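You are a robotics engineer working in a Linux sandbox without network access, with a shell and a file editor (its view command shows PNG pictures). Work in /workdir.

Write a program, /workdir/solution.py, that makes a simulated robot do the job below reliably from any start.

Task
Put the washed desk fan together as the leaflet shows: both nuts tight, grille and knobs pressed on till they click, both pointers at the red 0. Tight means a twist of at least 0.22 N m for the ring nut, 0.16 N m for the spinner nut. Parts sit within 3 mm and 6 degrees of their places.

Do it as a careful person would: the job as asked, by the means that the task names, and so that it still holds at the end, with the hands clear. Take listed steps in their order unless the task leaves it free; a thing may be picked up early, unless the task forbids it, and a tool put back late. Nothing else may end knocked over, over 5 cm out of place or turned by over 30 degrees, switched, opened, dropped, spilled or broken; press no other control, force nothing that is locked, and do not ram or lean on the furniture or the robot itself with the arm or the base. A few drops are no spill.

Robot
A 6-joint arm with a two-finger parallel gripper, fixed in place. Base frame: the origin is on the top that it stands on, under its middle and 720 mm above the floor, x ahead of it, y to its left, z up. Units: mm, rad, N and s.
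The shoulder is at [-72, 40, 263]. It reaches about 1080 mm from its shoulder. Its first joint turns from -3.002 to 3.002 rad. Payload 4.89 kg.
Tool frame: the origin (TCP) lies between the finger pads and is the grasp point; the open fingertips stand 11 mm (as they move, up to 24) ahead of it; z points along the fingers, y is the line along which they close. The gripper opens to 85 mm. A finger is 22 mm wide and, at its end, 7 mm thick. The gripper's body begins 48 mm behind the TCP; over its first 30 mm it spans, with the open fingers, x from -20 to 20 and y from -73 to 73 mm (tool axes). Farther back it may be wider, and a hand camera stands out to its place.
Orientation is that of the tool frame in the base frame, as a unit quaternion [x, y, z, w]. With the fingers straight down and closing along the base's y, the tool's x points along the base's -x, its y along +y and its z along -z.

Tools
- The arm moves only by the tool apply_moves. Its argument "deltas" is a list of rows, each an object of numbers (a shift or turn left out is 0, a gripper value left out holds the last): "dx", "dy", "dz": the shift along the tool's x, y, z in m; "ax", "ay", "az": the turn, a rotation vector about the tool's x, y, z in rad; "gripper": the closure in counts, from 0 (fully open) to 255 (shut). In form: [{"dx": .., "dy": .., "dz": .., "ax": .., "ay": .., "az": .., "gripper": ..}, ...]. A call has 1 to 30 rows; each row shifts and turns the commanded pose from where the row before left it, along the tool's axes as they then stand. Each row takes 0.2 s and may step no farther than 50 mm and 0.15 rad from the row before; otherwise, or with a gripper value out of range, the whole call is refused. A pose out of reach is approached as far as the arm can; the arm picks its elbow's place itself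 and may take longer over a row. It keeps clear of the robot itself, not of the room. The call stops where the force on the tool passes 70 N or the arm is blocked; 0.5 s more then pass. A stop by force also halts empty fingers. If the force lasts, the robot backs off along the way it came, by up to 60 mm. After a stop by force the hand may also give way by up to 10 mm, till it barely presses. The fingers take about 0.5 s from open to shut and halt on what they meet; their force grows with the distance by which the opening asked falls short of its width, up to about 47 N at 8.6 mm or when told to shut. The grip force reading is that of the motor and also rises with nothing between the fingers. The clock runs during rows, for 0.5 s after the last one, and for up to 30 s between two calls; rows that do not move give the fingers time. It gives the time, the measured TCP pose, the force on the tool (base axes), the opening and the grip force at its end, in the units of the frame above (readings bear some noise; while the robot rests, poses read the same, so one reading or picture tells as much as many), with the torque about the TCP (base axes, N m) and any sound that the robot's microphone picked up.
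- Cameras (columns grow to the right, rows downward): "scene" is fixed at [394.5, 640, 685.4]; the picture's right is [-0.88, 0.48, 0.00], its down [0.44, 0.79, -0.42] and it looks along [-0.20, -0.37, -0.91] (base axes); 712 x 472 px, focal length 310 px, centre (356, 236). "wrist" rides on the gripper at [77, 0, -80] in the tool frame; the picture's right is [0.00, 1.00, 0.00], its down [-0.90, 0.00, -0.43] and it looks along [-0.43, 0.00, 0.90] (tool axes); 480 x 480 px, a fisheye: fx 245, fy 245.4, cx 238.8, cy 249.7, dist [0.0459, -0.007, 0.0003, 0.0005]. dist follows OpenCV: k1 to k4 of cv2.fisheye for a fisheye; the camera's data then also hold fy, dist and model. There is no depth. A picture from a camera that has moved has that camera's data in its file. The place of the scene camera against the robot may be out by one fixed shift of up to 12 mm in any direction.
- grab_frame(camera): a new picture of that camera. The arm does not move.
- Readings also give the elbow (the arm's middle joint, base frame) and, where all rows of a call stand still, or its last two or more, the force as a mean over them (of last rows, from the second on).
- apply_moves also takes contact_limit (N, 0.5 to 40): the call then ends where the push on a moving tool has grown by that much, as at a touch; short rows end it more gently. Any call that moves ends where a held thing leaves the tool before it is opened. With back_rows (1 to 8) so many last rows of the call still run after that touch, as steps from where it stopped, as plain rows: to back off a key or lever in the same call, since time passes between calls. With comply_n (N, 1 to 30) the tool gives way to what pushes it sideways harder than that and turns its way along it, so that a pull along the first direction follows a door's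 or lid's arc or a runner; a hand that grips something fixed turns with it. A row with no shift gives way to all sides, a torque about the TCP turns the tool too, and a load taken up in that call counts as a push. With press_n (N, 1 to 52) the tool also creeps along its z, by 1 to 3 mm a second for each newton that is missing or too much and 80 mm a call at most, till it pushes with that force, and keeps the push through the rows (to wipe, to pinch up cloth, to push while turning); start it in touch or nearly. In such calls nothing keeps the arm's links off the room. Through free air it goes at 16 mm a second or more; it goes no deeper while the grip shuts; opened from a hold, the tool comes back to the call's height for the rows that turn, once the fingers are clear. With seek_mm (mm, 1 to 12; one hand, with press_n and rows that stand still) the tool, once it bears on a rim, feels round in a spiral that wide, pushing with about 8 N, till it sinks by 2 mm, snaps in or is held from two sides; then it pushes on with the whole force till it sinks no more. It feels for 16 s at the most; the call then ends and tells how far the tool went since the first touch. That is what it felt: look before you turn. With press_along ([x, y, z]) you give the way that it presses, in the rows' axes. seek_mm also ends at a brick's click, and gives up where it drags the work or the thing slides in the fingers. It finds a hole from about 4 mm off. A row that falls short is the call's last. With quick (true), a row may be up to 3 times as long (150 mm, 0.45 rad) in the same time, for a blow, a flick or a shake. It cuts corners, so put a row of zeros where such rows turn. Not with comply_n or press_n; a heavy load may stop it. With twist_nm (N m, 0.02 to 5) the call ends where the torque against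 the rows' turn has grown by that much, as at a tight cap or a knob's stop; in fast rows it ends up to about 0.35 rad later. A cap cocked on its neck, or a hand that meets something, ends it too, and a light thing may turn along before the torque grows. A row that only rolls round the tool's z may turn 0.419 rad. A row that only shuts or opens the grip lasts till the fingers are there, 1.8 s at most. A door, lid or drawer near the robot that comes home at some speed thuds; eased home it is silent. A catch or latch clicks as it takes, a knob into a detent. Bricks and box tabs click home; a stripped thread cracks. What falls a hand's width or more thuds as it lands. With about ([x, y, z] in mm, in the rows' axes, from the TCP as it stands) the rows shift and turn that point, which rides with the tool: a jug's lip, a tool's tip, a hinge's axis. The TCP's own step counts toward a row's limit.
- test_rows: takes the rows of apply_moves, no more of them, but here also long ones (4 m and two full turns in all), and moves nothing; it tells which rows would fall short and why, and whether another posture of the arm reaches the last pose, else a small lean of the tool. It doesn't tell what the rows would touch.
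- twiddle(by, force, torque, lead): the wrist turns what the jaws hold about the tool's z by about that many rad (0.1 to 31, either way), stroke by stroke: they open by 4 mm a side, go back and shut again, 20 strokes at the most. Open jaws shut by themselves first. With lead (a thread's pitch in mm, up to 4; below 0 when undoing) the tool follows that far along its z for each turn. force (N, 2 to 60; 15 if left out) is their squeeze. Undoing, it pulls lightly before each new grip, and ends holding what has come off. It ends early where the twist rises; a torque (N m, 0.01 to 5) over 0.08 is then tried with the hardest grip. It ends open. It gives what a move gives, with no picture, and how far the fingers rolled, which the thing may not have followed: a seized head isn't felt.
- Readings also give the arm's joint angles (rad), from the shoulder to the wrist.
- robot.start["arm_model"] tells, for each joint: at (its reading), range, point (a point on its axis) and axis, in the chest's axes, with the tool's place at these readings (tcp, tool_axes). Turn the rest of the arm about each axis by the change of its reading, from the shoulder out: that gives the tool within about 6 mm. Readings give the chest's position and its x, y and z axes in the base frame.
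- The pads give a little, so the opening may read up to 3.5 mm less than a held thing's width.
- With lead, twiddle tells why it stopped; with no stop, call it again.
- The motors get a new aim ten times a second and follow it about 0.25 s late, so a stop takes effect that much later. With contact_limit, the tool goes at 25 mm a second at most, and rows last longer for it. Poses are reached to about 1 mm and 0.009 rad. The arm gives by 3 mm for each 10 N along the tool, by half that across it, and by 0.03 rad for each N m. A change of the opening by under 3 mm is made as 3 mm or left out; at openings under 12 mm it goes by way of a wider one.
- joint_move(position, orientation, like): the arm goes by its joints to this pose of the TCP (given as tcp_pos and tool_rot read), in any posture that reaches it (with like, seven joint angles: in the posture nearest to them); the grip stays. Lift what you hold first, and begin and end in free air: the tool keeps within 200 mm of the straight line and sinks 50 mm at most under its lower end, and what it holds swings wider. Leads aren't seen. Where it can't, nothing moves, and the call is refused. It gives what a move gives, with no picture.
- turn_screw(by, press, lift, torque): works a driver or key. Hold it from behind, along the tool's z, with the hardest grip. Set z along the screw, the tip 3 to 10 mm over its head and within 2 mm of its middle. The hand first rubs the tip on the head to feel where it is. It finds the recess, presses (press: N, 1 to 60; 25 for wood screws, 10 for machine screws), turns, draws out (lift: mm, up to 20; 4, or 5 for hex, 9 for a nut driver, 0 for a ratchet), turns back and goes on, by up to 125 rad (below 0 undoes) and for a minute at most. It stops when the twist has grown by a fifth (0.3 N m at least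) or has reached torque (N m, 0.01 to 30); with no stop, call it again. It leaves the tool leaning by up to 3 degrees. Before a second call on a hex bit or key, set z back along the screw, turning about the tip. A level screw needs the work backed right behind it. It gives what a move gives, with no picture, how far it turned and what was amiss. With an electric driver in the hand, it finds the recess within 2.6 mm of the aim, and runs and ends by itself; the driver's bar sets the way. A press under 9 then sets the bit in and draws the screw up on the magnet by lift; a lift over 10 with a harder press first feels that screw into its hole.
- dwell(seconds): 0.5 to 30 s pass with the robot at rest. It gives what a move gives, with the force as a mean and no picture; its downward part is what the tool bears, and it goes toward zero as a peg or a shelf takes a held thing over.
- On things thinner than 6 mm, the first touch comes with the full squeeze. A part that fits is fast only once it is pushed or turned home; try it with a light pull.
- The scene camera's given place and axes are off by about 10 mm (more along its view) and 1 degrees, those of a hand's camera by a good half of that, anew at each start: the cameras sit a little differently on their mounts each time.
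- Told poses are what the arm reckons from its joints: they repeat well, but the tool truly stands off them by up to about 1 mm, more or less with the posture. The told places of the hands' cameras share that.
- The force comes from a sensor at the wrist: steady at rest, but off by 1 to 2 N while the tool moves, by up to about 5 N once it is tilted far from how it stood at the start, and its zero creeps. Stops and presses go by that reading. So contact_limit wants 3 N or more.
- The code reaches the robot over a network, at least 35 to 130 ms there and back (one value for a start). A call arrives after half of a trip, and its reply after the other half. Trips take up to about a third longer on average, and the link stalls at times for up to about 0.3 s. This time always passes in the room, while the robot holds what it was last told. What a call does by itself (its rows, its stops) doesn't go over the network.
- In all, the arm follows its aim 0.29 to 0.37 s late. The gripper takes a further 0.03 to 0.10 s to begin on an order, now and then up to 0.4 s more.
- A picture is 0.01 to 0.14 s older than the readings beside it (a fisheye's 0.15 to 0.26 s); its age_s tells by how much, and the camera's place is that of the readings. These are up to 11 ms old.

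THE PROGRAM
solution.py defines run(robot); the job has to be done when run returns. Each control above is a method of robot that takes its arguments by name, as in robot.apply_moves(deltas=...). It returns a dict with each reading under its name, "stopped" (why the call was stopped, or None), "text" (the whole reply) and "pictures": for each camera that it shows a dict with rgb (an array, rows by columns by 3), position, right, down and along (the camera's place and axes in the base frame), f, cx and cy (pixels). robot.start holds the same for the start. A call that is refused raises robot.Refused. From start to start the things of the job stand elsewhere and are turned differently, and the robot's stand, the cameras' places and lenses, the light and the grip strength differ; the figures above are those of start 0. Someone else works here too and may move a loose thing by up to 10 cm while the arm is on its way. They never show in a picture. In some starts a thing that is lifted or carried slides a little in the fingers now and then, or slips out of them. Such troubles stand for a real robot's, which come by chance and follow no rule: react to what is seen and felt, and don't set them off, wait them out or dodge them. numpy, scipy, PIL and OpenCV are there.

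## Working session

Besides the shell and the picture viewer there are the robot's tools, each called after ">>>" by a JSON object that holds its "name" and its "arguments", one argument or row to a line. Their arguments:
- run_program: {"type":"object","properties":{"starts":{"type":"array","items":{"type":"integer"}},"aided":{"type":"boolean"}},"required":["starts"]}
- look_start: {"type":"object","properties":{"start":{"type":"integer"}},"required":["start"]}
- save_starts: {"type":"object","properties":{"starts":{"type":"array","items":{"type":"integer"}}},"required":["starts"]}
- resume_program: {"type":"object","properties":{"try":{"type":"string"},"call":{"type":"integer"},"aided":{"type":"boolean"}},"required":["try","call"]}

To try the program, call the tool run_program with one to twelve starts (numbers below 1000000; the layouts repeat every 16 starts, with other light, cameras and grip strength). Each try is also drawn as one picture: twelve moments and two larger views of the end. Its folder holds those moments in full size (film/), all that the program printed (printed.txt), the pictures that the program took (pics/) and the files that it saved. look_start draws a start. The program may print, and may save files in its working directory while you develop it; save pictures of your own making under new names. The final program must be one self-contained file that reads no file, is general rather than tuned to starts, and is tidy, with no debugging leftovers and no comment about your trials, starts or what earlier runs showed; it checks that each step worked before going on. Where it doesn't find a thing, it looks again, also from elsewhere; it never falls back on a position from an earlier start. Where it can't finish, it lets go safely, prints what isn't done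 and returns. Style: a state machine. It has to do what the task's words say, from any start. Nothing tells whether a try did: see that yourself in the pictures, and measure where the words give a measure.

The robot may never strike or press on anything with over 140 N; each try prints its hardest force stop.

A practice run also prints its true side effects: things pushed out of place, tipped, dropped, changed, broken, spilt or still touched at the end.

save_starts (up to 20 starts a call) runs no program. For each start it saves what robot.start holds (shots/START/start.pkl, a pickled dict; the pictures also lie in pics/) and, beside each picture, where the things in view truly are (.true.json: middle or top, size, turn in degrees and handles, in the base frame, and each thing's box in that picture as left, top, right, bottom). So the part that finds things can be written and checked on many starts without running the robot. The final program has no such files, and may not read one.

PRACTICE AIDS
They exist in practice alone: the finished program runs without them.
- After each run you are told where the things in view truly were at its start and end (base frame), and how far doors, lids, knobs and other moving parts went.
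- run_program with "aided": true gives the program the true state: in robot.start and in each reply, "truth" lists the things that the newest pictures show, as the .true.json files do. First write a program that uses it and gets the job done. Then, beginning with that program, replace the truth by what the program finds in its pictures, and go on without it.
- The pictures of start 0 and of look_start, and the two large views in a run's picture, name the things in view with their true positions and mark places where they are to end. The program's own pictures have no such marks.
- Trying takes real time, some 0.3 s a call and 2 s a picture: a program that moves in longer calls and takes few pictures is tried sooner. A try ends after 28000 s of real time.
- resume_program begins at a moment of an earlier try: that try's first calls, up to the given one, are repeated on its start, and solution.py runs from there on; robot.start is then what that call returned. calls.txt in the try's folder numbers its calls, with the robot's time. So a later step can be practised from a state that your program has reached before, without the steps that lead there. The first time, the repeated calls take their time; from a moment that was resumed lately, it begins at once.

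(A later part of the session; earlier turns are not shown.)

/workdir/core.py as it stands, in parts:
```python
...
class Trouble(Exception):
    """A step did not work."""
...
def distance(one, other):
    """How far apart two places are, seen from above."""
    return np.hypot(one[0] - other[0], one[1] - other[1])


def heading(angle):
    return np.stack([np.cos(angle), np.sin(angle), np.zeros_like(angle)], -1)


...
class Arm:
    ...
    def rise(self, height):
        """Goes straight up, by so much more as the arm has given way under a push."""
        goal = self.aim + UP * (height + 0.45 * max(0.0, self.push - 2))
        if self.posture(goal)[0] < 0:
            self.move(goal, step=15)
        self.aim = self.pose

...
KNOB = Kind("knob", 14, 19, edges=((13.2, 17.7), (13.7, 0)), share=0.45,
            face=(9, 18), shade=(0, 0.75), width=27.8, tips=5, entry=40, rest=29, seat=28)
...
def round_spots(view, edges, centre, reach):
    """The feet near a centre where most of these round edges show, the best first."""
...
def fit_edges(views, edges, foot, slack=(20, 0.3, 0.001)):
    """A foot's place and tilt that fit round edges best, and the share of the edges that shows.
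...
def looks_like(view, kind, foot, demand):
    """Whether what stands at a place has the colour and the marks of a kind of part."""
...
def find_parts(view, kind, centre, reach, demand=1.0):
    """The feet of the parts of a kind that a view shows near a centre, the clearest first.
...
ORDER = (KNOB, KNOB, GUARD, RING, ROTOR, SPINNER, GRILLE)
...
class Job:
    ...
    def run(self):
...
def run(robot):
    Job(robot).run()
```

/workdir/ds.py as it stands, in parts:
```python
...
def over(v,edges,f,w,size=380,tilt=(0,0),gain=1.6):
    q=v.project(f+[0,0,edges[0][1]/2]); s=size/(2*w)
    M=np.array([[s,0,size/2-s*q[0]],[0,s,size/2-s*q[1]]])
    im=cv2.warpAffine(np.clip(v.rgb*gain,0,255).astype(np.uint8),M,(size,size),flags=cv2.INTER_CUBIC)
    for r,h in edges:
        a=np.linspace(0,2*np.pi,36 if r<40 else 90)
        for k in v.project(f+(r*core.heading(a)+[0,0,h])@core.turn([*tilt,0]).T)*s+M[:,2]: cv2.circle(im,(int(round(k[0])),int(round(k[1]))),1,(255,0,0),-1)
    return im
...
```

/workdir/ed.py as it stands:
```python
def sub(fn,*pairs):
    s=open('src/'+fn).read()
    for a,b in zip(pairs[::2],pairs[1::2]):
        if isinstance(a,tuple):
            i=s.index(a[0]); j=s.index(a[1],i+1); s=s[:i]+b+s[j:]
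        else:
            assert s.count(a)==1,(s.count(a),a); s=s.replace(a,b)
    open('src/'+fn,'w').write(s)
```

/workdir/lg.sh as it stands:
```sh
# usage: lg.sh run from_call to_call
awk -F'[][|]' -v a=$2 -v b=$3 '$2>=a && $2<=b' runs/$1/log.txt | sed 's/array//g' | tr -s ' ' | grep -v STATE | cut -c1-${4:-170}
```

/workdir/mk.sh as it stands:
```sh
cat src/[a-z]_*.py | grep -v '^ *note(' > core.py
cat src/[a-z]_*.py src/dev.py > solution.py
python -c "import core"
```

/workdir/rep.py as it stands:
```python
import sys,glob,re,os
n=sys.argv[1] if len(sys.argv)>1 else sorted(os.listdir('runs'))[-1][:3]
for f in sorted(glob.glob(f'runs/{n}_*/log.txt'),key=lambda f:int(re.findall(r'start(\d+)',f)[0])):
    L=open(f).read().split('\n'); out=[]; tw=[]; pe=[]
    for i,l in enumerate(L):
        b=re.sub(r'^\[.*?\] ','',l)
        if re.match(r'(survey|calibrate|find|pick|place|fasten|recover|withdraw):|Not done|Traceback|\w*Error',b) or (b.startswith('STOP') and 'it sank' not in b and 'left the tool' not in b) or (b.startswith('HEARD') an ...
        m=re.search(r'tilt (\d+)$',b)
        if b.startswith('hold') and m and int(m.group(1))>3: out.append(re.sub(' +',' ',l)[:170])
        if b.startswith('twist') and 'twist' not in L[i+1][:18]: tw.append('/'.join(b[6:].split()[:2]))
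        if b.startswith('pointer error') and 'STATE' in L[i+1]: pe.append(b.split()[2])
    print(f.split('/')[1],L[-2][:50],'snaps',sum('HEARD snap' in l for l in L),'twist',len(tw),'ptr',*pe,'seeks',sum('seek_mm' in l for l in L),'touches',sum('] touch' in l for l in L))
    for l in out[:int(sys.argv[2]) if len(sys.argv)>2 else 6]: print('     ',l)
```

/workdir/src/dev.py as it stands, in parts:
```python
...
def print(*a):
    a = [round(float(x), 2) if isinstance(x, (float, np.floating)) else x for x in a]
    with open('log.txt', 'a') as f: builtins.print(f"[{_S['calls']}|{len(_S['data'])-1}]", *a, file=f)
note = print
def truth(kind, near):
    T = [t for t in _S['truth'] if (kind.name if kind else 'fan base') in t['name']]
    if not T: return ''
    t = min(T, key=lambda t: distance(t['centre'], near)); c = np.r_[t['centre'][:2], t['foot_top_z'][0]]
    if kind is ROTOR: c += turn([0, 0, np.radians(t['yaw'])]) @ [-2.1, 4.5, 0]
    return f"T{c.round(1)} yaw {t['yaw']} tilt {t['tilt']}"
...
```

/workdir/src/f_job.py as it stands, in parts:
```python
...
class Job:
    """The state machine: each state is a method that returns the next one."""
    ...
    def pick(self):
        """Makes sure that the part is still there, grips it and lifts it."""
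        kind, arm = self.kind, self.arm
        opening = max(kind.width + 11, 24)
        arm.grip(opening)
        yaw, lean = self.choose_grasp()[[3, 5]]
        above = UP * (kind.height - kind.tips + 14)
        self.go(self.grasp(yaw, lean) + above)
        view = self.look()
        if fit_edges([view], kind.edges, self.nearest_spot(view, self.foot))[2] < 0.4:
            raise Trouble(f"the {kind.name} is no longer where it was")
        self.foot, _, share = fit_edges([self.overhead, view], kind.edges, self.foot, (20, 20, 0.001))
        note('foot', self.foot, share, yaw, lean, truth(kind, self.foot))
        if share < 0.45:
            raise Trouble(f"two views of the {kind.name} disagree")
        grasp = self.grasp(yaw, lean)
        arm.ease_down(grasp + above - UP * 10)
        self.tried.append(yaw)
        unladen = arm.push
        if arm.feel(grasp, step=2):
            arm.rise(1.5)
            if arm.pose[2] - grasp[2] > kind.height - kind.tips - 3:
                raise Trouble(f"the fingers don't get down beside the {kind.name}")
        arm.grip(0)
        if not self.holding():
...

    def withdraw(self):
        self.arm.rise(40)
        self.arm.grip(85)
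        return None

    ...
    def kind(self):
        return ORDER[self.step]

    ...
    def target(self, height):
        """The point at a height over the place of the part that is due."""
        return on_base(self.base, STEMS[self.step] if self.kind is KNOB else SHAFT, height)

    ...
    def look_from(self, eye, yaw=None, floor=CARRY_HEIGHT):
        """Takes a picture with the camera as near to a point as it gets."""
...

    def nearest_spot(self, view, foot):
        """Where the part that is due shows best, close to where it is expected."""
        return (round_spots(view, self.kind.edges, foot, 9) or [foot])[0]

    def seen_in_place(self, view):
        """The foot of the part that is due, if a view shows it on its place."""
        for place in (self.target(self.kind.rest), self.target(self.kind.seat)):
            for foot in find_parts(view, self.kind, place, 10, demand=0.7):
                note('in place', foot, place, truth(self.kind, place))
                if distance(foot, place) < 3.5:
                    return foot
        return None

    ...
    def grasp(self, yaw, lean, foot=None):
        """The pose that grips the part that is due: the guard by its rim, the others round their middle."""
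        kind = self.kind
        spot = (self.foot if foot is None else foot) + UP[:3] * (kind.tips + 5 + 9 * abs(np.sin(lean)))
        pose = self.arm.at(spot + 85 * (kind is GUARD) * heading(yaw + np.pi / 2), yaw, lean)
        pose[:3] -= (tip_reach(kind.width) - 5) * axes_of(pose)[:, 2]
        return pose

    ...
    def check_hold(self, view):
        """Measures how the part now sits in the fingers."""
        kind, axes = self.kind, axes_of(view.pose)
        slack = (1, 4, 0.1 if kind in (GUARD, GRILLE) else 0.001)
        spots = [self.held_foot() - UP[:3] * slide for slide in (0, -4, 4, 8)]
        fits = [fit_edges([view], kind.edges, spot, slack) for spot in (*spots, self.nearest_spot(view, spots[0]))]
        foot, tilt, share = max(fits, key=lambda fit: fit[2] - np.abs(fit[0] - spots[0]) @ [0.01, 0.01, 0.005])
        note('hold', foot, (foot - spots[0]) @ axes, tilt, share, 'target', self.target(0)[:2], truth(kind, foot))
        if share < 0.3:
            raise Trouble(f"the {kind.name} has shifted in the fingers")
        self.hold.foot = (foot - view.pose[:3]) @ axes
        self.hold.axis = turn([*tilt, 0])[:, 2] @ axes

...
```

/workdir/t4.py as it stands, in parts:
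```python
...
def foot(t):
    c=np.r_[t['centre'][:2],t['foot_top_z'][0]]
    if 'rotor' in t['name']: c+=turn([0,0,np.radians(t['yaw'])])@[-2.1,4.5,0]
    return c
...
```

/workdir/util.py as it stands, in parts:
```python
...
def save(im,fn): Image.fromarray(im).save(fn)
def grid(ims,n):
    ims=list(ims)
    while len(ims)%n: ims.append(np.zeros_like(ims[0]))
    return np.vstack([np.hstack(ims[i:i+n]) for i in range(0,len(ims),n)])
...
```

>>> {"name": "run_program", "arguments": {
  "starts": [46,44,45,47,48,49,50,51,52,53],
  "aided": true
}}

```text
start 46: the program ran to its end; ended at 893 s after 363 calls; force stops 0; side effects: none; picture: runs/033_start46/film.png
truly, at the start (base frame, mm): desk fan base middle [494.0, 343.0, 89.0], turned 180.0 degrees; rear guard middle [783.0, 234.0, 23.0], turned -113.0 degrees; three-winged rotor middle [259.0, 408.0, 20.0], turned -166.0 degrees; pointer knob middle [859.0, 403.0, 14.0], turned 168.0 degrees; pointer knob middle [702.0, 508.0, 10.0], turned -99.0 degrees; ring nut middle [663.0, 438.0, 12.0], turned -84.0 degrees; spinner nut middle [85.0, 485.0, 13.0], turned 103.0 degrees; front grille middle [127.0, 268.0, 40.0], turned 174.0 degrees; teal parts tray middle [184.0, 327.0, 7.0], turned 174.0 degrees
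truly, at the end (base frame, mm): desk fan base middle [492.0, 340.0, 89.0], turned 174.0 degrees; rear guard middle [487.0, 306.0, 130.0], turned -108.0 degrees; three-winged rotor middle [487.0, 311.0, 152.0], turned 180.0 degrees; pointer knob middle [542.0, 421.0, 38.0], turned 173.0 degrees; pointer knob middle [459.0, 430.0, 38.0], turned 173.0 degrees; ring nut middle [488.0, 306.0, 123.0], turned -95.0 degrees; front grille middle [487.0, 306.0, 176.0], turned 145.0 degrees; desk fan leaflet middle [537.0, -42.0, 133.0], turned 180.0 degrees; blue parts tray middle [780.0, 330.0, 7.0], turned -176.0 degrees; teal parts tray middle [184.0, 327.0, 7.0], turned 174.0 degrees

start 44: the program ran to its end; ended at 900 s after 356 calls; force stops 0; side effects: none; picture: runs/033_start44/film.png
truly, at the start (base frame, mm): desk fan base middle [425.0, 356.0, 89.0], turned -170.0 degrees; rear guard middle [756.0, 257.0, 22.0], turned 174.0 degrees; three-winged rotor middle [207.0, 431.0, 20.0], turned -160.0 degrees; pointer knob middle [841.0, 521.0, 10.0], turned -134.0 degrees; pointer knob middle [767.0, 401.0, 14.0], turned 170.0 degrees; ring nut middle [608.0, 391.0, 12.0], turned 40.0 degrees; spinner nut middle [15.0, 469.0, 13.0], turned -103.0 degrees; front grille middle [90.0, 277.0, 40.0], turned 180.0 degrees; teal parts tray middle [140.0, 342.0, 7.0], turned 180.0 degrees
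truly, at the end (base frame, mm): desk fan base middle [422.0, 351.0, 89.0], turned -176.0 degrees; rear guard middle [424.0, 317.0, 130.0], turned -170.0 degrees; three-winged rotor middle [422.0, 322.0, 152.0], turned -178.0 degrees; pointer knob middle [457.0, 440.0, 38.0], turned -176.0 degrees; pointer knob middle [373.0, 434.0, 38.0], turned -176.0 degrees; ring nut middle [424.0, 318.0, 123.0], turned 107.0 degrees; front grille middle [424.0, 317.0, 176.0], turned 155.0 degrees; desk fan leaflet middle [472.0, -31.0, 133.0], turned -176.0 degrees; blue parts tray middle [704.0, 340.0, 7.0], turned 165.0 degrees; teal parts tray middle [140.0, 342.0, 7.0], turned 180.0 degrees
truly, parts that move: pedal bin lid turns from 0 (shut) to 94 (open) degrees: -0 at the start, -0 to -0 on the way, -0 at the end

start 45: the program ran to its end; ended at 938 s after 387 calls; force stops 0; side effects: none; picture: runs/033_start45/film.png
truly, at the start (base frame, mm): desk fan base middle [472.0, 358.0, 89.0], turned -179.0 degrees; rear guard middle [816.0, 246.0, 22.0], turned -63.0 degrees; three-winged rotor middle [271.0, 418.0, 20.0], turned -163.0 degrees; pointer knob middle [863.0, 456.0, 14.0], turned 171.0 degrees; pointer knob middle [748.0, 408.0, 14.0], turned -91.0 degrees; ring nut middle [641.0, 436.0, 12.0], turned 60.0 degrees; spinner nut middle [85.0, 452.0, 13.0], turned 90.0 degrees; front grille middle [146.0, 272.0, 40.0], turned 177.0 degrees; teal parts tray middle [199.0, 333.0, 7.0], turned 177.0 degrees; desk fan leaflet middle [585.0, -65.0, 133.0], turned 165.0 degrees
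truly, at the end (base frame, mm): desk fan base middle [469.0, 355.0, 89.0], turned 176.0 degrees; rear guard middle [465.0, 321.0, 130.0], turned -58.0 degrees; three-winged rotor middle [464.0, 326.0, 152.0], turned -179.0 degrees; pointer knob middle [517.0, 438.0, 38.0], turned 174.0 degrees; pointer knob middle [433.0, 444.0, 38.0], turned 176.0 degrees; ring nut middle [466.0, 321.0, 123.0], turned 82.0 degrees; spinner nut middle [466.0, 321.0, 177.0], turned -38.0 degrees; front grille middle [465.0, 321.0, 176.0], turned 160.0 degrees; teal parts tray middle [199.0, 333.0, 7.0], turned 177.0 degrees; blue parts tray middle [752.0, 348.0, 7.0], turned 175.0 degrees; desk fan leaflet middle [585.0, -65.0, 133.0], turned 165.0 degrees

start 47: the program ran to its end; ended at 943 s after 375 calls; force stops 0; side effects: none; picture: runs/033_start47/film.png
truly, at the start (base frame, mm): desk fan base middle [459.0, 348.0, 89.0], turned -178.0 degrees; rear guard middle [685.0, 279.0, 22.0], turned 80.0 degrees; three-winged rotor middle [263.0, 420.0, 20.0], turned -160.0 degrees; pointer knob middle [820.0, 367.0, 14.0], turned -116.0 degrees; pointer knob middle [788.0, 433.0, 14.0], turned -123.0 degrees; ring nut middle [704.0, 449.0, 12.0], turned 177.0 degrees; spinner nut middle [92.0, 412.0, 13.0], turned -127.0 degrees; front grille middle [147.0, 266.0, 40.0], turned 180.0 degrees; desk fan leaflet middle [542.0, -21.0, 133.0], turned 165.0 degrees; teal parts tray middle [197.0, 331.0, 7.0], turned 180.0 degrees
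truly, at the end (base frame, mm): desk fan base middle [454.0, 342.0, 89.0], turned 176.0 degrees; rear guard middle [452.0, 308.0, 130.0], turned 83.0 degrees; three-winged rotor middle [450.0, 313.0, 152.0], turned -180.0 degrees; pointer knob middle [501.0, 425.0, 38.0], turned 176.0 degrees; pointer knob middle [418.0, 431.0, 38.0], turned 176.0 degrees; ring nut middle [451.0, 308.0, 123.0], turned -135.0 degrees; spinner nut middle [451.0, 308.0, 177.0], turned 141.0 degrees; front grille middle [452.0, 308.0, 176.0], turned 162.0 degrees; teal parts tray middle [197.0, 331.0, 7.0], turned 180.0 degrees; desk fan leaflet middle [542.0, -21.0, 133.0], turned 165.0 degrees; blue parts tray middle [761.0, 325.0, 7.0], turned 177.0 degrees

start 48: the program ran to its end; ended at 883 s after 354 calls; force stops 0; side effects: none; picture: runs/033_start48/film.png
truly, at the start (base frame, mm): desk fan base middle [475.0, 361.0, 89.0], turned -180.0 degrees; rear guard middle [809.0, 251.0, 22.0], turned 22.0 degrees; three-winged rotor middle [266.0, 403.0, 20.0], turned -166.0 degrees; pointer knob middle [794.0, 396.0, 14.0], turned -177.0 degrees; pointer knob middle [728.0, 437.0, 14.0], turned 117.0 degrees; ring nut middle [657.0, 468.0, 12.0], turned -160.0 degrees; spinner nut middle [118.0, 391.0, 13.0], turned -171.0 degrees; front grille middle [133.0, 263.0, 40.0], turned 174.0 degrees; teal parts tray middle [190.0, 322.0, 7.0], turned 174.0 degrees
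truly, at the end (base frame, mm): desk fan base middle [471.0, 357.0, 89.0], turned 178.0 degrees; rear guard middle [470.0, 322.0, 130.0], turned 33.0 degrees; three-winged rotor middle [468.0, 328.0, 152.0], turned -179.0 degrees; pointer knob middle [433.0, 445.0, 38.0], turned 176.0 degrees; pointer knob middle [517.0, 441.0, 38.0], turned 176.0 degrees; ring nut middle [470.0, 323.0, 123.0], turned 108.0 degrees; spinner nut middle [470.0, 323.0, 177.0], turned 99.0 degrees; front grille middle [470.0, 322.0, 176.0], turned 147.0 degrees; blue parts tray middle [733.0, 337.0, 7.0], turned 180.0 degrees; teal parts tray middle [190.0, 322.0, 7.0], turned 174.0 degrees; desk fan leaflet middle [519.0, -51.0, 133.0], turned -167.0 degrees

start 49: the program ran to its end; ended at 905 s after 360 calls; force stops 0; side effects: none; picture: runs/033_start49/film.png
truly, at the start (base frame, mm): desk fan base middle [479.0, 369.0, 89.0], turned -175.0 degrees; rear guard middle [697.0, 303.0, 22.0], turned -178.0 degrees; three-winged rotor middle [248.0, 423.0, 20.0], turned -164.0 degrees; pointer knob middle [834.0, 376.0, 14.0], turned 107.0 degrees; pointer knob middle [733.0, 463.0, 14.0], turned -144.0 degrees; ring nut middle [662.0, 469.0, 12.0], turned 5.0 degrees; spinner nut middle [110.0, 427.0, 13.0], turned -52.0 degrees; front grille middle [121.0, 277.0, 40.0], turned 176.0 degrees; teal parts tray middle [176.0, 339.0, 7.0], turned 176.0 degrees; desk fan leaflet middle [538.0, -30.0, 133.0], turned 166.0 degrees
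truly, at the end (base frame, mm): desk fan base middle [477.0, 364.0, 89.0], turned -179.0 degrees; rear guard middle [477.0, 330.0, 130.0], turned -166.0 degrees; three-winged rotor middle [476.0, 335.0, 152.0], turned -178.0 degrees; pointer knob middle [434.0, 450.0, 38.0], turned -179.0 degrees; pointer knob middle [518.0, 451.0, 38.0], turned -178.0 degrees; ring nut middle [477.0, 331.0, 123.0], turned 59.0 degrees; front grille middle [477.0, 330.0, 176.0], turned 150.0 degrees; blue parts tray middle [756.0, 351.0, 7.0], turned -178.0 degrees; desk fan leaflet middle [538.0, -30.0, 133.0], turned 166.0 degrees; teal parts tray middle [176.0, 339.0, 7.0], turned 176.0 degrees

start 50: the program ran to its end; ended at 982 s after 410 calls; force stops 0; side effects: none; picture: runs/033_start50/film.png
truly, at the start (base frame, mm): desk fan base middle [466.0, 325.0, 89.0], turned 177.0 degrees; rear guard middle [766.0, 272.0, 22.0], turned -146.0 degrees; three-winged rotor middle [255.0, 432.0, 20.0], turned -160.0 degrees; pointer knob middle [906.0, 425.0, 14.0], turned -69.0 degrees; pointer knob middle [765.0, 441.0, 14.0], turned -51.0 degrees; ring nut middle [708.0, 491.0, 12.0], turned 89.0 degrees; spinner nut middle [117.0, 461.0, 13.0], turned 109.0 degrees; front grille middle [137.0, 279.0, 40.0], turned 180.0 degrees; teal parts tray middle [188.0, 344.0, 7.0], turned 180.0 degrees; desk fan leaflet middle [455.0, -81.0, 133.0], turned 166.0 degrees
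truly, at the end (base frame, mm): desk fan base middle [463.0, 320.0, 89.0], turned 173.0 degrees; rear guard middle [459.0, 287.0, 130.0], turned -145.0 degrees; three-winged rotor middle [458.0, 292.0, 152.0], turned 178.0 degrees; pointer knob middle [516.0, 401.0, 38.0], turned 173.0 degrees; pointer knob middle [433.0, 411.0, 38.0], turned 171.0 degrees; ring nut middle [459.0, 287.0, 123.0], turned 11.0 degrees; spinner nut middle [459.0, 287.0, 177.0], turned -58.0 degrees; front grille middle [459.0, 287.0, 176.0], turned 149.0 degrees; teal parts tray middle [188.0, 344.0, 7.0], turned 180.0 degrees; desk fan leaflet middle [455.0, -81.0, 133.0], turned 166.0 degrees; blue parts tray middle [769.0, 348.0, 7.0], turned 176.0 degrees

start 51: the program ran to its end; ended at 956 s after 412 calls; force stops 0; side effects: none; picture: runs/033_start51/film.png
truly, at the start (base frame, mm): desk fan base middle [477.0, 268.0, 89.0], turned 176.0 degrees; rear guard middle [813.0, 180.0, 23.0], turned -164.0 degrees; three-winged rotor middle [258.0, 400.0, 20.0], turned -158.0 degrees; pointer knob middle [859.0, 408.0, 14.0], turned 177.0 degrees; pointer knob middle [667.0, 403.0, 14.0], turned 145.0 degrees; ring nut middle [647.0, 284.0, 12.0], turned 108.0 degrees; spinner nut middle [57.0, 434.0, 13.0], turned 158.0 degrees; front grille middle [147.0, 242.0, 40.0], turned -178.0 degrees; desk fan leaflet middle [424.0, -51.0, 133.0], turned 176.0 degrees
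truly, at the end (base frame, mm): desk fan base middle [471.0, 265.0, 89.0], turned 173.0 degrees; rear guard middle [467.0, 232.0, 130.0], turned -160.0 degrees; three-winged rotor middle [467.0, 237.0, 152.0], turned 170.0 degrees; pointer knob middle [523.0, 346.0, 38.0], turned 172.0 degrees; pointer knob middle [440.0, 356.0, 38.0], turned 173.0 degrees; ring nut middle [467.0, 232.0, 123.0], turned 159.0 degrees; front grille middle [467.0, 232.0, 176.0], turned 151.0 degrees; desk fan leaflet middle [424.0, -51.0, 133.0], turned 176.0 degrees; teal parts tray middle [194.0, 309.0, 7.0], turned -178.0 degrees; blue parts tray middle [751.0, 273.0, 7.0], turned -177.0 degrees

start 52: the program ran to its end; ended at 934 s after 390 calls; force stops 0; side effects: none; picture: runs/033_start52/film.png
truly, at the start (base frame, mm): desk fan base middle [453.0, 360.0, 89.0], turned 179.0 degrees; rear guard middle [798.0, 276.0, 22.0], turned 179.0 degrees; three-winged rotor middle [259.0, 420.0, 20.0], turned -161.0 degrees; pointer knob middle [898.0, 421.0, 14.0], turned 154.0 degrees; pointer knob middle [842.0, 438.0, 14.0], turned 64.0 degrees; ring nut middle [672.0, 370.0, 12.0], turned 173.0 degrees; spinner nut middle [64.0, 415.0, 13.0], turned 97.0 degrees; front grille middle [141.0, 268.0, 40.0], turned 179.0 degrees; desk fan leaflet middle [566.0, 23.0, 133.0], turned 173.0 degrees; teal parts tray middle [192.0, 332.0, 7.0], turned 179.0 degrees; blue parts tray middle [759.0, 332.0, 7.0], turned 179.0 degrees
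truly, at the end (base frame, mm): desk fan base middle [449.0, 354.0, 89.0], turned 174.0 degrees; rear guard middle [445.0, 321.0, 130.0], turned -173.0 degrees; three-winged rotor middle [443.0, 326.0, 152.0], turned -179.0 degrees; pointer knob middle [500.0, 436.0, 38.0], turned 173.0 degrees; pointer knob middle [416.0, 445.0, 38.0], turned 174.0 degrees; ring nut middle [445.0, 321.0, 123.0], turned -133.0 degrees; front grille middle [445.0, 321.0, 176.0], turned 164.0 degrees; desk fan leaflet middle [566.0, 23.0, 133.0], turned 173.0 degrees; teal parts tray middle [192.0, 332.0, 7.0], turned 179.0 degrees; blue parts tray middle [759.0, 332.0, 7.0], turned 179.0 degrees

start 53: the program ran to its end; ended at 989 s after 384 calls; force stops 0; side effects: none; picture: runs/033_start53/film.png
truly, at the start (base frame, mm): desk fan base middle [464.0, 330.0, 89.0], turned 179.0 degrees; rear guard middle [830.0, 264.0, 22.0], turned -90.0 degrees; three-winged rotor middle [267.0, 439.0, 20.0], turned -164.0 degrees; pointer knob middle [878.0, 491.0, 14.0], turned -48.0 degrees; pointer knob middle [782.0, 482.0, 14.0], turned -116.0 degrees; ring nut middle [656.0, 382.0, 12.0], turned 7.0 degrees; spinner nut middle [115.0, 434.0, 13.0], turned -23.0 degrees; front grille middle [140.0, 294.0, 40.0], turned 176.0 degrees; blue parts tray middle [772.0, 339.0, 7.0], turned -176.0 degrees; desk fan leaflet middle [442.0, -15.0, 133.0], turned 172.0 degrees
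truly, at the end (base frame, mm): desk fan base middle [460.0, 328.0, 89.0], turned 174.0 degrees; rear guard middle [457.0, 294.0, 130.0], turned -80.0 degrees; three-winged rotor middle [455.0, 299.0, 152.0], turned 178.0 degrees; pointer knob middle [511.0, 409.0, 38.0], turned 175.0 degrees; pointer knob middle [428.0, 418.0, 38.0], turned 173.0 degrees; ring nut middle [457.0, 294.0, 123.0], turned 36.0 degrees; front grille middle [457.0, 294.0, 176.0], turned 147.0 degrees; desk fan leaflet middle [442.0, -15.0, 133.0], turned 172.0 degrees; teal parts tray middle [194.0, 355.0, 7.0], turned 176.0 degrees; blue parts tray middle [772.0, 339.0, 7.0], turned -176.0 degrees
```

```bash
cd /workdir && python rep.py 033 8
```

```text
033_start44 [356|68] The fan is put together. snaps 3 twist 8 ptr 0.59 -0.54 seeks 1 touches 7
033_start45 [387|75] The fan is put together. snaps 3 twist 10 ptr 1.3 -0.91 seeks 1 touches 7
      [336|65] pick: the front grille is no longer where it was
033_start46 [363|73] The fan is put together. snaps 3 twist 6 ptr 1.5 1.05 seeks 2 touches 7
      [72|19] pick: the fingers don't get down beside the knob
033_start47 [375|69] The fan is put together. snaps 3 twist 6 ptr -0.57 0.01 seeks 1 touches 7
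033_start48 [354|67] The fan is put together. snaps 3 twist 5 ptr 1.75 0.75 seeks 2 touches 7
033_start49 [360|68] The fan is put together. snaps 3 twist 7 ptr -0.77 -0.19 seeks 1 touches 7
033_start50 [410|77] The fan is put together. snaps 3 twist 8 ptr 0.32 0.95 seeks 1 touches 10
033_start51 [412|73] The fan is put together. snaps 3 twist 6 ptr 1.19 0.01 seeks 0 touches 7
      [218|45] place: stopped in row 5: the held thing left the tool; the commanded pose is now the m
033_start52 [390|72] The fan is put together. snaps 3 twist 10 ptr 0.7 -0.65 seeks 3 touches 7
033_start53 [384|71] The fan is put together. snaps 3 twist 9 ptr -0.08 0.65 seeks 2 touches 7
```

View /workdir/runs/033_start51/film.png

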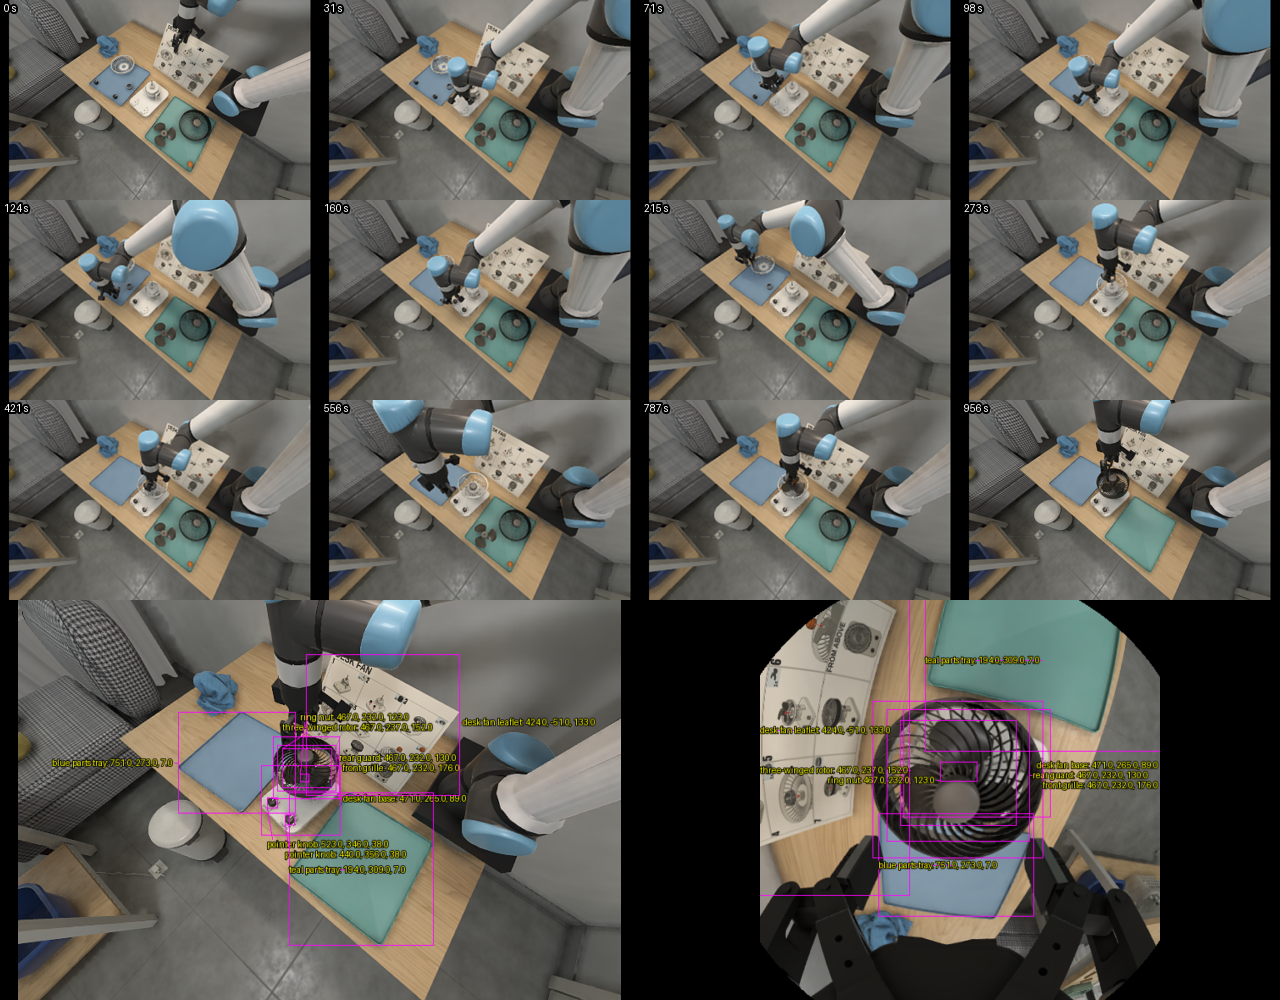

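```bash
cd /workdir && grep -n -E "touch|turned|pulled|seek|comply|hold " runs/033_start50/log.txt | sed 's/  */ /g' | cut -c1-210 | sed -n 14,50p; echo; sh lg.sh 033_start46 60 100 200
```

```text
74:[157|36] touch [464.94 291.44 130.68] [-0.1, 0.6, 0.2]
75:[158|36] {'comply_n': 2} [464. 291.38 122.58] [-2.1, 0.3, 6.7]
114:[251|52] hold [459.28 288.81 198.36] [0.04 0.7 0.26] [-0. -0.] 0.81 target [459.29 288.45] T[460. 289.5 198. ] yaw 179.0 tilt 0
115:[253|53] hold [459.48 288.84 185.22] [-0.45 -0.23 -0.16] [0. 0.] 0.92 target [459.29 288.45] T[458.9 289.4 185. ] yaw 178.0 tilt 0
116:[257|53] touch [459.18 288.74 167.32] [0.3, 0.5, 1.4]
117:[258|53] {'comply_n': 2} [459.18 288.74 162.02] [0.5, 0.6, 0.5]
119:[259|53] {'seek_mm': 4} [459.52 289.18 135.62] [0.2, -0.1, 1.3]
131:[276|57] hold [460.55 290.25 197.37] [-0.28 0.16 -0.08] [-0. 0.] 0.62 target [459.35 288.31] T[461. 291. 197.] yaw 19.0 tilt 0
132:[278|58] hold [458.8 288.81 186.57] [ 1.01 0.02 -0.7 ] [ 0. -0.] 0.83 target [459.35 288.31] T[460. 289. 186.] yaw 19.0 tilt 0
133:[282|58] touch [459.9 288.23 178.67] [0.4, 0.1, 1.0]
134:[284|58] turned [459.97 287.82 178.57] [-0.7, 1.0, 4.9]
135:[285|58] pulled 4.5 [0.3, 0.2, 0.1]
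137:[288|59] hold [459.07 288.18 197.65] [-0.26 0.16 -0.18] [-0. -0.] 0.71 target [459.37 288.36] T[460. 289. 197.] yaw 18.0 tilt 0
138:[290|60] hold [459.03 288.43 184.76] [-0.1 0.12 -0.11] [-0. 0.] 0.71 target [459.37 288.36] T[460. 289. 184.] yaw 19.0 tilt 0
139:[294|60] touch [459.73 287.83 178.86] [0.1, 0.2, 1.1]
140:[296|60] turned [459.91 288.46 178.96] [-1.2, 0.0, 5.9]
141:[297|60] pulled 5.0 [0.0, 0.2, -0.1]
143:[300|61] hold [459.49 288.52 196.27] [-0.03 -0.28 0.49] [-0. 0.] 0.73 target [459.34 288.23] T[460. 289. 196.] yaw 18.0 tilt 0
144:[302|62] hold [459.05 288.45 185.71] [-0.08 0.32 -0.25] [ 0. -0.] 0.73 target [459.34 288.23] T[460. 289. 185.] yaw 18.0 tilt 0
145:[306|62] touch [460.55 288.35 178.61] [0.2, 0.4, 0.7]
146:[308|62] turned [461.11 288.18 178.81] [2.1, -0.8, 8.0]
147:[309|62] pulled 4.9 [-0.1, 0.6, 0.7]
149:[312|63] hold [459.07 288.02 197.17] [ 0.08 -0.45 -0.07] [ 0. -0.] 0.72 target [459.37 288.43] T[460. 288. 196.] yaw 18.0 tilt 0
150:[314|64] hold [458.98 287.82 185.11] [-0.01 -0.01 -0.04] [ 0. -0.] 0.76 target [459.37 288.43] T[460. 288. 184.] yaw 18.0 tilt 0
151:[318|64] touch [459.58 289.57 178.81] [0.5, 0.1, 1.1]
152:[320|64] turned [459.34 289.54 176.61] [0.9, 0.3, -2.8]
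153:[321|64] pulled 0.8 [0.2, 1.0, -14.6]
181:[387|75] hold [459.93 286.48 205.55] [-0.44 0.08 -0.44] [-0. 0.] 0.83 target [459.72 286.04] T[460. 286. 206.] yaw 150.0 tilt 0
182:[389|76] hold [459.48 286.19 155.36] [ 0.14 -0.09 -0. ] [-0.01 -0. ] 0.78 target [459.72 286.04] T[459. 286. 155.] yaw 149.0 tilt 0
183:[393|76] touch [459.35 286.38 141.46] [-0.4, 1.3, 0.5]

[62|17] in place [535.65 430.17 28.98] [535.79 429.88 29. ] T[536. 430. 28.] yaw 179.0 tilt 0
[62|17] pointer error 1.5 base yaw -180.08
[65|18] clutter [70. 72. 79. 75. 65. 54. 44. 34. 22. 0. 0. 7. 17. 27. 39. 52. 62. 68.]
[67|19] foot [701.61 509.01 1.69] 0.53 -1.4 0.0 T[677. 526. 0.] yaw -101.0 tilt 0
[72|19] pick: the fingers don't get down beside the knob
[85|24] clutter [14. 13. 10. 9. 8. 8. 3. 0. 0. 0. 0. 0. 3. 8. 9. 10. 11. 13.]
[87|25] foot [676.36 526.47 -0.1 ] 0.82 1.22 0.0 T[677. 526. 0.] yaw -100.0 tilt 0
[92|25] gripped [-0.06 0.13 0.45 0. -0. 0.01] 27.5 [-0.13 0.03 28.9 ]
[93|25] weight 1.8
[97|27] hold [452.25 430.73 59.7 ] [ 0.14 -0.05 0.4 ] [0. 0.] 0.74 target [451.97 429.93] T[453. 430. 60.] yaw 178.0 tilt 0
[99|28] hold [452.02 430.78 46.88] [ 0.34 -0.02 0.22] [0. 0.] 0.76 target [451.97 429.93] T[453. 430. 47.] yaw 178.0 tilt 0
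```

```bash
cd /workdir && python - <<'EOF'
import ds,util,numpy as np
from core import *
d=ds.run('033_start46')
ims=[]
for i in (18,19,25):
    v=d[i]['view']; f=np.array([701.6,509,2.]) if i<20 else np.array([676.4,526.5,0])
    ims.append(ds.over(v,KNOB.edges,f,90,gain=1.2))
    sp=(round_spots(v,KNOB.edges,f,9) or [f])[0]
    print(i,fit_edges([v],KNOB.edges,sp),[ (t['centre']) for t in d[i]['truth'] if 'knob' in t['name']], find_parts(v,KNOB,f,9,0.7))
util.save(util.grid(ims,3),'pics/v.png')
EOF
```

```text
18 (array([701.72, 508.79,   2.01]), array([-0.,  0.]), np.float64(0.7837837837837838)) [[536.0, 430.0, 38.0], [702.0, 508.0, 10.0]] [array([701.72, 508.79,   2.01])]
19 (array([695.66, 509.55,   1.98]), array([-0., -0.]), np.float64(0.27450980392156865)) [[536.0, 430.0, 38.0], [677.0, 526.0, 10.0]] []
25 (array([676.12, 526.37,   0.02]), array([-0., -0.]), np.float64(0.7450980392156863)) [[536.0, 430.0, 38.0], [677.0, 526.0, 10.0]] [array([676.13, 526.38,   0.02])]
```

View /workdir/pics/v.png

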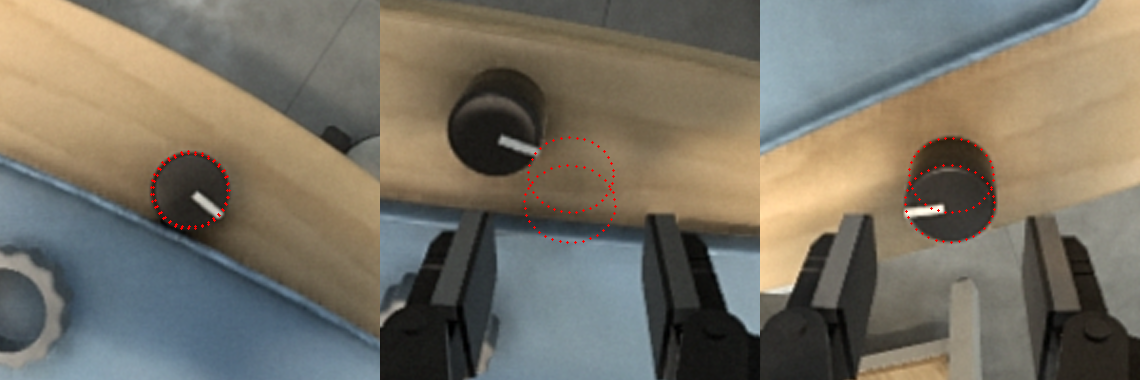

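```bash
cd /workdir && cat > t17.py <<'EOF'
import ds,util,core,numpy as np,glob,re,collections,sys,multiprocessing as mp,cv2
from core import *
cv2.setNumThreads(1)
def one(r):
    d=ds.run(r[5:]); out=[]
    for i,x in enumerate(d):
        if not x['tag'].endswith('pick'): continue
        k=ORDER[x['step']]; o=d[i-1]['view']; v=x['view']
        feet=find_parts(o,k,np.r_[o.eye[:2],4],60)
        if not feet: continue
        f0=min(feet,key=lambda f:distance(f,o.eye))
        T=[[t for t in y['truth'] if k.name in t['name']] for y in (d[i-1],x)]
        t0=min(T[0],key=lambda t:distance(t['centre'],f0))
        moved=min([distance(t['centre'],t0['centre']) for t in T[1]]+[99])
        a=fit_edges([v],k.edges,(round_spots(v,k.edges,f0,9) or [f0])[0])[2]
        f,_,b=fit_edges([o,v],k.edges,f0,(20,20,0.001))
        c=fit_edges([v],k.edges,f,(0.3,0.3,0.001))[2]
        out.append((k.name,moved>3,a,b,c,f[2]-t0['foot_top_z'][0],looks_like(v,k,f,0.7),r[5:],i,t0['foot_top_z'][0]))
    return out
if __name__=='__main__':
    R=[r for p in sys.argv[1:] for r in sorted(glob.glob(f'runs/{p}_*'))]
    O=sum(mp.Pool(2).map(one,R),[]); C=collections.defaultdict(list)
    for o in O: C[o[:2]].append(o[2:7])
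    for k in sorted(C): print(k,len(C[k]),'looks',np.mean([c[-1] for c in C[k]]).round(2),*np.percentile(np.array(C[k],float)[:,:4],[0,50,100],axis=0).T)
    print([o[-3:]+(round(o[5],1),round(o[4],2)) for o in O if not o[1] and (abs(o[5])>1.5 or o[4]<0.5)])
EOF
OMP_NUM_THREADS=1 python t17.py 033 032 031 027 024
```

```text
('front grille', np.False_) 48 looks 1.0 [0.34 0.69 0.82] [0.51 0.68 0.74] [0.49 0.7  0.82] [-0.95 -0.1   0.67]
('front grille', np.True_) 1 looks 0.0 [0.28 0.28 0.28] [0.39 0.39 0.39] [0.18 0.18 0.18] [-0.87 -0.87 -0.87]
('knob', np.False_) 96 looks 1.0 [0.48 0.77 0.84] [0.58 0.76 0.9 ] [0.55 0.77 0.84] [-0.63  0.16  1.37]
('knob', np.True_) 5 looks 0.0 [0.06 0.2  0.43] [0.34 0.49 0.53] [0.06 0.08 0.31] [0.04 2.1  4.18]
('rear guard', np.False_) 49 looks 1.0 [0.78 0.87 0.92] [0.84 0.93 0.95] [0.82 0.88 0.92] [-0.97 -0.52  1.45]
('rear guard', np.True_) 1 looks 0.0 [0.24 0.24 0.24] [0.64 0.64 0.64] [0.25 0.25 0.25] [-0.59 -0.59 -0.59]
('ring nut', np.False_) 47 looks 1.0 [0.65 0.72 0.76] [0.61 0.72 0.76] [0.62 0.71 0.76] [-1.24 -0.24  0.49]
('ring nut', np.True_) 1 looks 0.0 [0.16 0.16 0.16] [0.42 0.42 0.42] [0.16 0.16 0.16] [-0.77 -0.77 -0.77]
('rotor', np.False_) 54 looks 1.0 [0.57 0.89 0.96] [0.58 0.79 0.88] [0.57 0.89 0.97] [-1.06 -0.35  6.77]
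('spinner nut', np.False_) 45 looks 1.0 [0.61 0.73 0.88] [0.62 0.75 0.85] [0.61 0.75 0.87] [-0.98 -0.23  0.8 ]
('spinner nut', np.True_) 2 looks 0.0 [0.16 0.25 0.35] [0.42 0.5  0.58] [0.04 0.15 0.27] [-0.67 -0.36 -0.04]
[('031_start12', 60, -2.0, np.float64(6.8), np.float64(0.83)), ('027_start23', 79, 4.0, np.float64(-0.6), np.float64(0.49))]
```

```bash
cd /workdir && python - <<'EOF'
from ed import sub
sub('f_job.py',
('        if fit_edges([view], kind.edges, self.nearest_spot(view, self.foot))[2] < 0.4:','        grasp = self.grasp(yaw, lean)\n        arm.ease_down'),
'''        self.foot = fit_edges([self.overhead, view], kind.edges, self.foot, (20, 20, 0.001))[0]
        share = fit_edges([view], kind.edges, self.foot, (0.3, 0.3, 0.001))[2]
        note('foot', self.foot, share, yaw, lean, truth(kind, self.foot))
        if share < 0.35 or not looks_like(view, kind, self.foot, demand=0.6):
            raise Trouble(f"the {kind.name} is no longer where it was")
''',
('    def nearest_spot','    def seen_in_place'),'',
'''        fits = [fit_edges([view], kind.edges, spot, slack) for spot in (*spots, self.nearest_spot(view, spots[0]))]
''','''        spots += round_spots(view, kind.edges, spots[0], 9)[:1]
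        fits = [fit_edges([view], kind.edges, spot, slack) for spot in spots]
''',
'''    def withdraw(self):
        self.arm.rise(40)
''','''    def withdraw(self):
        """Takes the hand clear of the fan."""
        self.look_from(self.target(400))
''')
EOF
cp src/dev.py src/dev_plain.txt
cat >> src/dev.py <<'EOF'
_pick = Job.pick
def _pick2(self):
    nxt = _pick(self)
    rng = np.random.default_rng(int(abs(self.foot[0]) * 100))
    if self.troubles == 0:
        a = rng.uniform(0, 6.28); shift = np.r_[rng.uniform(30, 100) * heading(a)[:2], rng.uniform(-0.2, 0.2) * (self.step < 3)]
        print('PERTURB', self.step, shift); self.base = self.base + shift
    return nxt
_pick2.__name__ = 'pick'
Job.pick = _pick2
EOF
sh mk.sh
```

```text
(no output)
```

>>> {"name": "run_program", "arguments": {
  "starts": [54,55,56,57],
  "aided": true
}}

```text
start 54: the program crashed; ended at 944 s after 375 calls; force stops 0; side effects: none; picture: runs/034_start54/film.png
truly, at the start (base frame, mm): desk fan base middle [470.0, 338.0, 89.0], turned -172.0 degrees; rear guard middle [810.0, 272.0, 22.0], turned -175.0 degrees; three-winged rotor middle [248.0, 437.0, 20.0], turned -158.0 degrees; pointer knob middle [834.0, 472.0, 14.0], turned 86.0 degrees; pointer knob middle [781.0, 437.0, 14.0], turned 25.0 degrees; ring nut middle [692.0, 396.0, 12.0], turned -83.0 degrees; spinner nut middle [74.0, 434.0, 13.0], turned -151.0 degrees; front grille middle [136.0, 280.0, 40.0], turned -178.0 degrees; desk fan leaflet middle [462.0, -10.0, 133.0], turned -176.0 degrees
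truly, at the end (base frame, mm): desk fan base middle [468.0, 335.0, 89.0], turned -177.0 degrees; rear guard middle [470.0, 301.0, 130.0], turned -164.0 degrees; three-winged rotor middle [468.0, 306.0, 152.0], turned 177.0 degrees; pointer knob middle [505.0, 424.0, 38.0], turned -178.0 degrees; pointer knob middle [421.0, 419.0, 38.0], turned -176.0 degrees; ring nut middle [469.0, 302.0, 123.0], turned -17.0 degrees; spinner nut middle [469.0, 302.0, 177.0], turned 123.0 degrees; front grille middle [470.0, 301.0, 176.0], turned 164.0 degrees; desk fan leaflet middle [462.0, -10.0, 133.0], turned -176.0 degrees; teal parts tray middle [184.0, 346.0, 7.0], turned -178.0 degrees; blue parts tray middle [765.0, 323.0, 7.0], turned -175.0 degrees
Traceback (most recent call last):
  File "solution.py", line 1233, in run
    try: job.run()
         ~~~~~~~^^
  File "solution.py", line 682, in run
    state = state()
  File "solution.py", line 839, in withdraw
    self.look_from(self.target(400))
                   ~~~~~~~~~~~^^^^^
  File "solution.py", line 854, in target
    return on_base(self.base, STEMS[self.step] if self.kind is KNOB else SHAFT, height)
                                                  ^^^^^^^^^
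  File "solution.py", line 847, in kind
    return ORDER[self.step]
           ~~~~~^^^^^^^^^^^
IndexError: tuple index out of range

start 55: the program ran to its end; ended at 732 s after 383 calls; force stops 0; side effects: none; picture: runs/034_start55/film.png
truly, at the start (base frame, mm): desk fan base middle [470.0, 345.0, 89.0], turned 174.0 degrees; rear guard middle [824.0, 283.0, 22.0], turned 126.0 degrees; three-winged rotor middle [263.0, 441.0, 20.0], turned -159.0 degrees; pointer knob middle [818.0, 449.0, 14.0], turned -176.0 degrees; pointer knob middle [767.0, 506.0, 14.0], turned 146.0 degrees; ring nut middle [683.0, 488.0, 12.0], turned -162.0 degrees; spinner nut middle [109.0, 481.0, 13.0], turned -14.0 degrees; front grille middle [149.0, 286.0, 40.0], turned -179.0 degrees; desk fan leaflet middle [451.0, 2.0, 133.0], turned -175.0 degrees
truly, at the end (base frame, mm): desk fan base middle [429.0, 291.0, 89.0], turned 180.0 degrees; rear guard middle [447.0, 253.0, 144.0], turned 155.0 degrees; three-winged rotor middle [258.0, 438.0, 20.0], turned -160.0 degrees; pointer knob middle [472.0, 377.0, 38.0], turned 179.0 degrees; pointer knob middle [388.0, 378.0, 38.0], turned -180.0 degrees; ring nut middle [681.0, 490.0, 12.0], turned -159.0 degrees; spinner nut middle [105.0, 481.0, 13.0], turned -16.0 degrees; front grille middle [140.0, 285.0, 40.0], turned 180.0 degrees; teal parts tray middle [189.0, 349.0, 7.0], turned 179.0 degrees; desk fan leaflet middle [451.0, 2.0, 133.0], turned -175.0 degrees

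start 56: the program ran to its end; ended at 831 s after 439 calls; force stops 0; side effects: none; picture: runs/034_start56/film.png
truly, at the start (base frame, mm): desk fan base middle [452.0, 349.0, 89.0], turned 179.0 degrees; rear guard middle [692.0, 269.0, 22.0], turned 54.0 degrees; three-winged rotor middle [249.0, 423.0, 20.0], turned -163.0 degrees; pointer knob middle [871.0, 436.0, 14.0], turned -80.0 degrees; pointer knob middle [739.0, 454.0, 14.0], turned 168.0 degrees; ring nut middle [656.0, 468.0, 12.0], turned 140.0 degrees; spinner nut middle [55.0, 463.0, 13.0], turned -65.0 degrees; front grille middle [124.0, 276.0, 40.0], turned 177.0 degrees; desk fan leaflet middle [556.0, -58.0, 133.0], turned 178.0 degrees; blue parts tray middle [751.0, 326.0, 7.0], turned 177.0 degrees
truly, at the end (base frame, mm): desk fan base middle [434.0, 290.0, 89.0], turned 178.0 degrees; rear guard middle [440.0, 240.0, 144.0], turned 157.0 degrees; three-winged rotor middle [249.0, 423.0, 20.0], turned -163.0 degrees; pointer knob middle [395.0, 378.0, 38.0], turned 177.0 degrees; pointer knob middle [479.0, 375.0, 38.0], turned 177.0 degrees; ring nut middle [656.0, 469.0, 12.0], turned 143.0 degrees; spinner nut middle [55.0, 463.0, 13.0], turned -65.0 degrees; front grille middle [124.0, 276.0, 40.0], turned 177.0 degrees; blue parts tray middle [751.0, 326.0, 7.0], turned 177.0 degrees; blue t-shirt middle [1063.0, 161.0, 32.0], its own corners (two of the hem, then the upper outer ends) [[984.0, 157.0, 1.0], [1056.0, 165.0, 1.0], [1112.0, 63.0, 1.0], [1008.0, 238.0, 1.0]], the middle of its top edge [1147.0, 139.0, 5.0], 20% lying open

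start 57: the program crashed; ended at 1048 s after 397 calls; force stops 0; side effects: none; picture: runs/034_start57/film.png
truly, at the start (base frame, mm): desk fan base middle [466.0, 286.0, 89.0], turned 6.0 degrees; rear guard middle [760.0, 236.0, 22.0], turned -2.0 degrees; three-winged rotor middle [249.0, 427.0, 20.0], turned -158.0 degrees; pointer knob middle [919.0, 396.0, 10.0], turned -144.0 degrees; pointer knob middle [767.0, 454.0, 14.0], turned -177.0 degrees; ring nut middle [643.0, 438.0, 12.0], turned -140.0 degrees; spinner nut middle [71.0, 456.0, 13.0], turned -11.0 degrees; front grille middle [138.0, 270.0, 40.0], turned -178.0 degrees; teal parts tray middle [186.0, 336.0, 7.0], turned -178.0 degrees
truly, at the end (base frame, mm): desk fan base middle [500.0, 251.0, 89.0], turned -2.0 degrees; rear guard middle [502.0, 285.0, 130.0], turned -175.0 degrees; three-winged rotor middle [499.0, 290.0, 152.0], turned 175.0 degrees; pointer knob middle [456.0, 166.0, 38.0], turned -1.0 degrees; pointer knob middle [539.0, 164.0, 38.0], turned -2.0 degrees; ring nut middle [501.0, 285.0, 123.0], turned -162.0 degrees; spinner nut middle [501.0, 285.0, 177.0], turned -100.0 degrees; front grille middle [502.0, 285.0, 176.0], turned 156.0 degrees; blue parts tray middle [744.0, 320.0, 7.0], turned 179.0 degrees; desk fan leaflet middle [530.0, -50.0, 133.0], turned -169.0 degrees; teal parts tray middle [186.0, 336.0, 7.0], turned -178.0 degrees
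Traceback (most recent call last):
  File "solution.py", line 1233, in run
    try: job.run()
         ~~~~~~~^^
  File "solution.py", line 682, in run
    state = state()
  File "solution.py", line 839, in withdraw
    self.look_from(self.target(400))
                   ~~~~~~~~~~~^^^^^
  File "solution.py", line 854, in target
    return on_base(self.base, STEMS[self.step] if self.kind is KNOB else SHAFT, height)
                                                  ^^^^^^^^^
  File "solution.py", line 847, in kind
    return ORDER[self.step]
           ~~~~~^^^^^^^^^^^
IndexError: tuple index out of range
```

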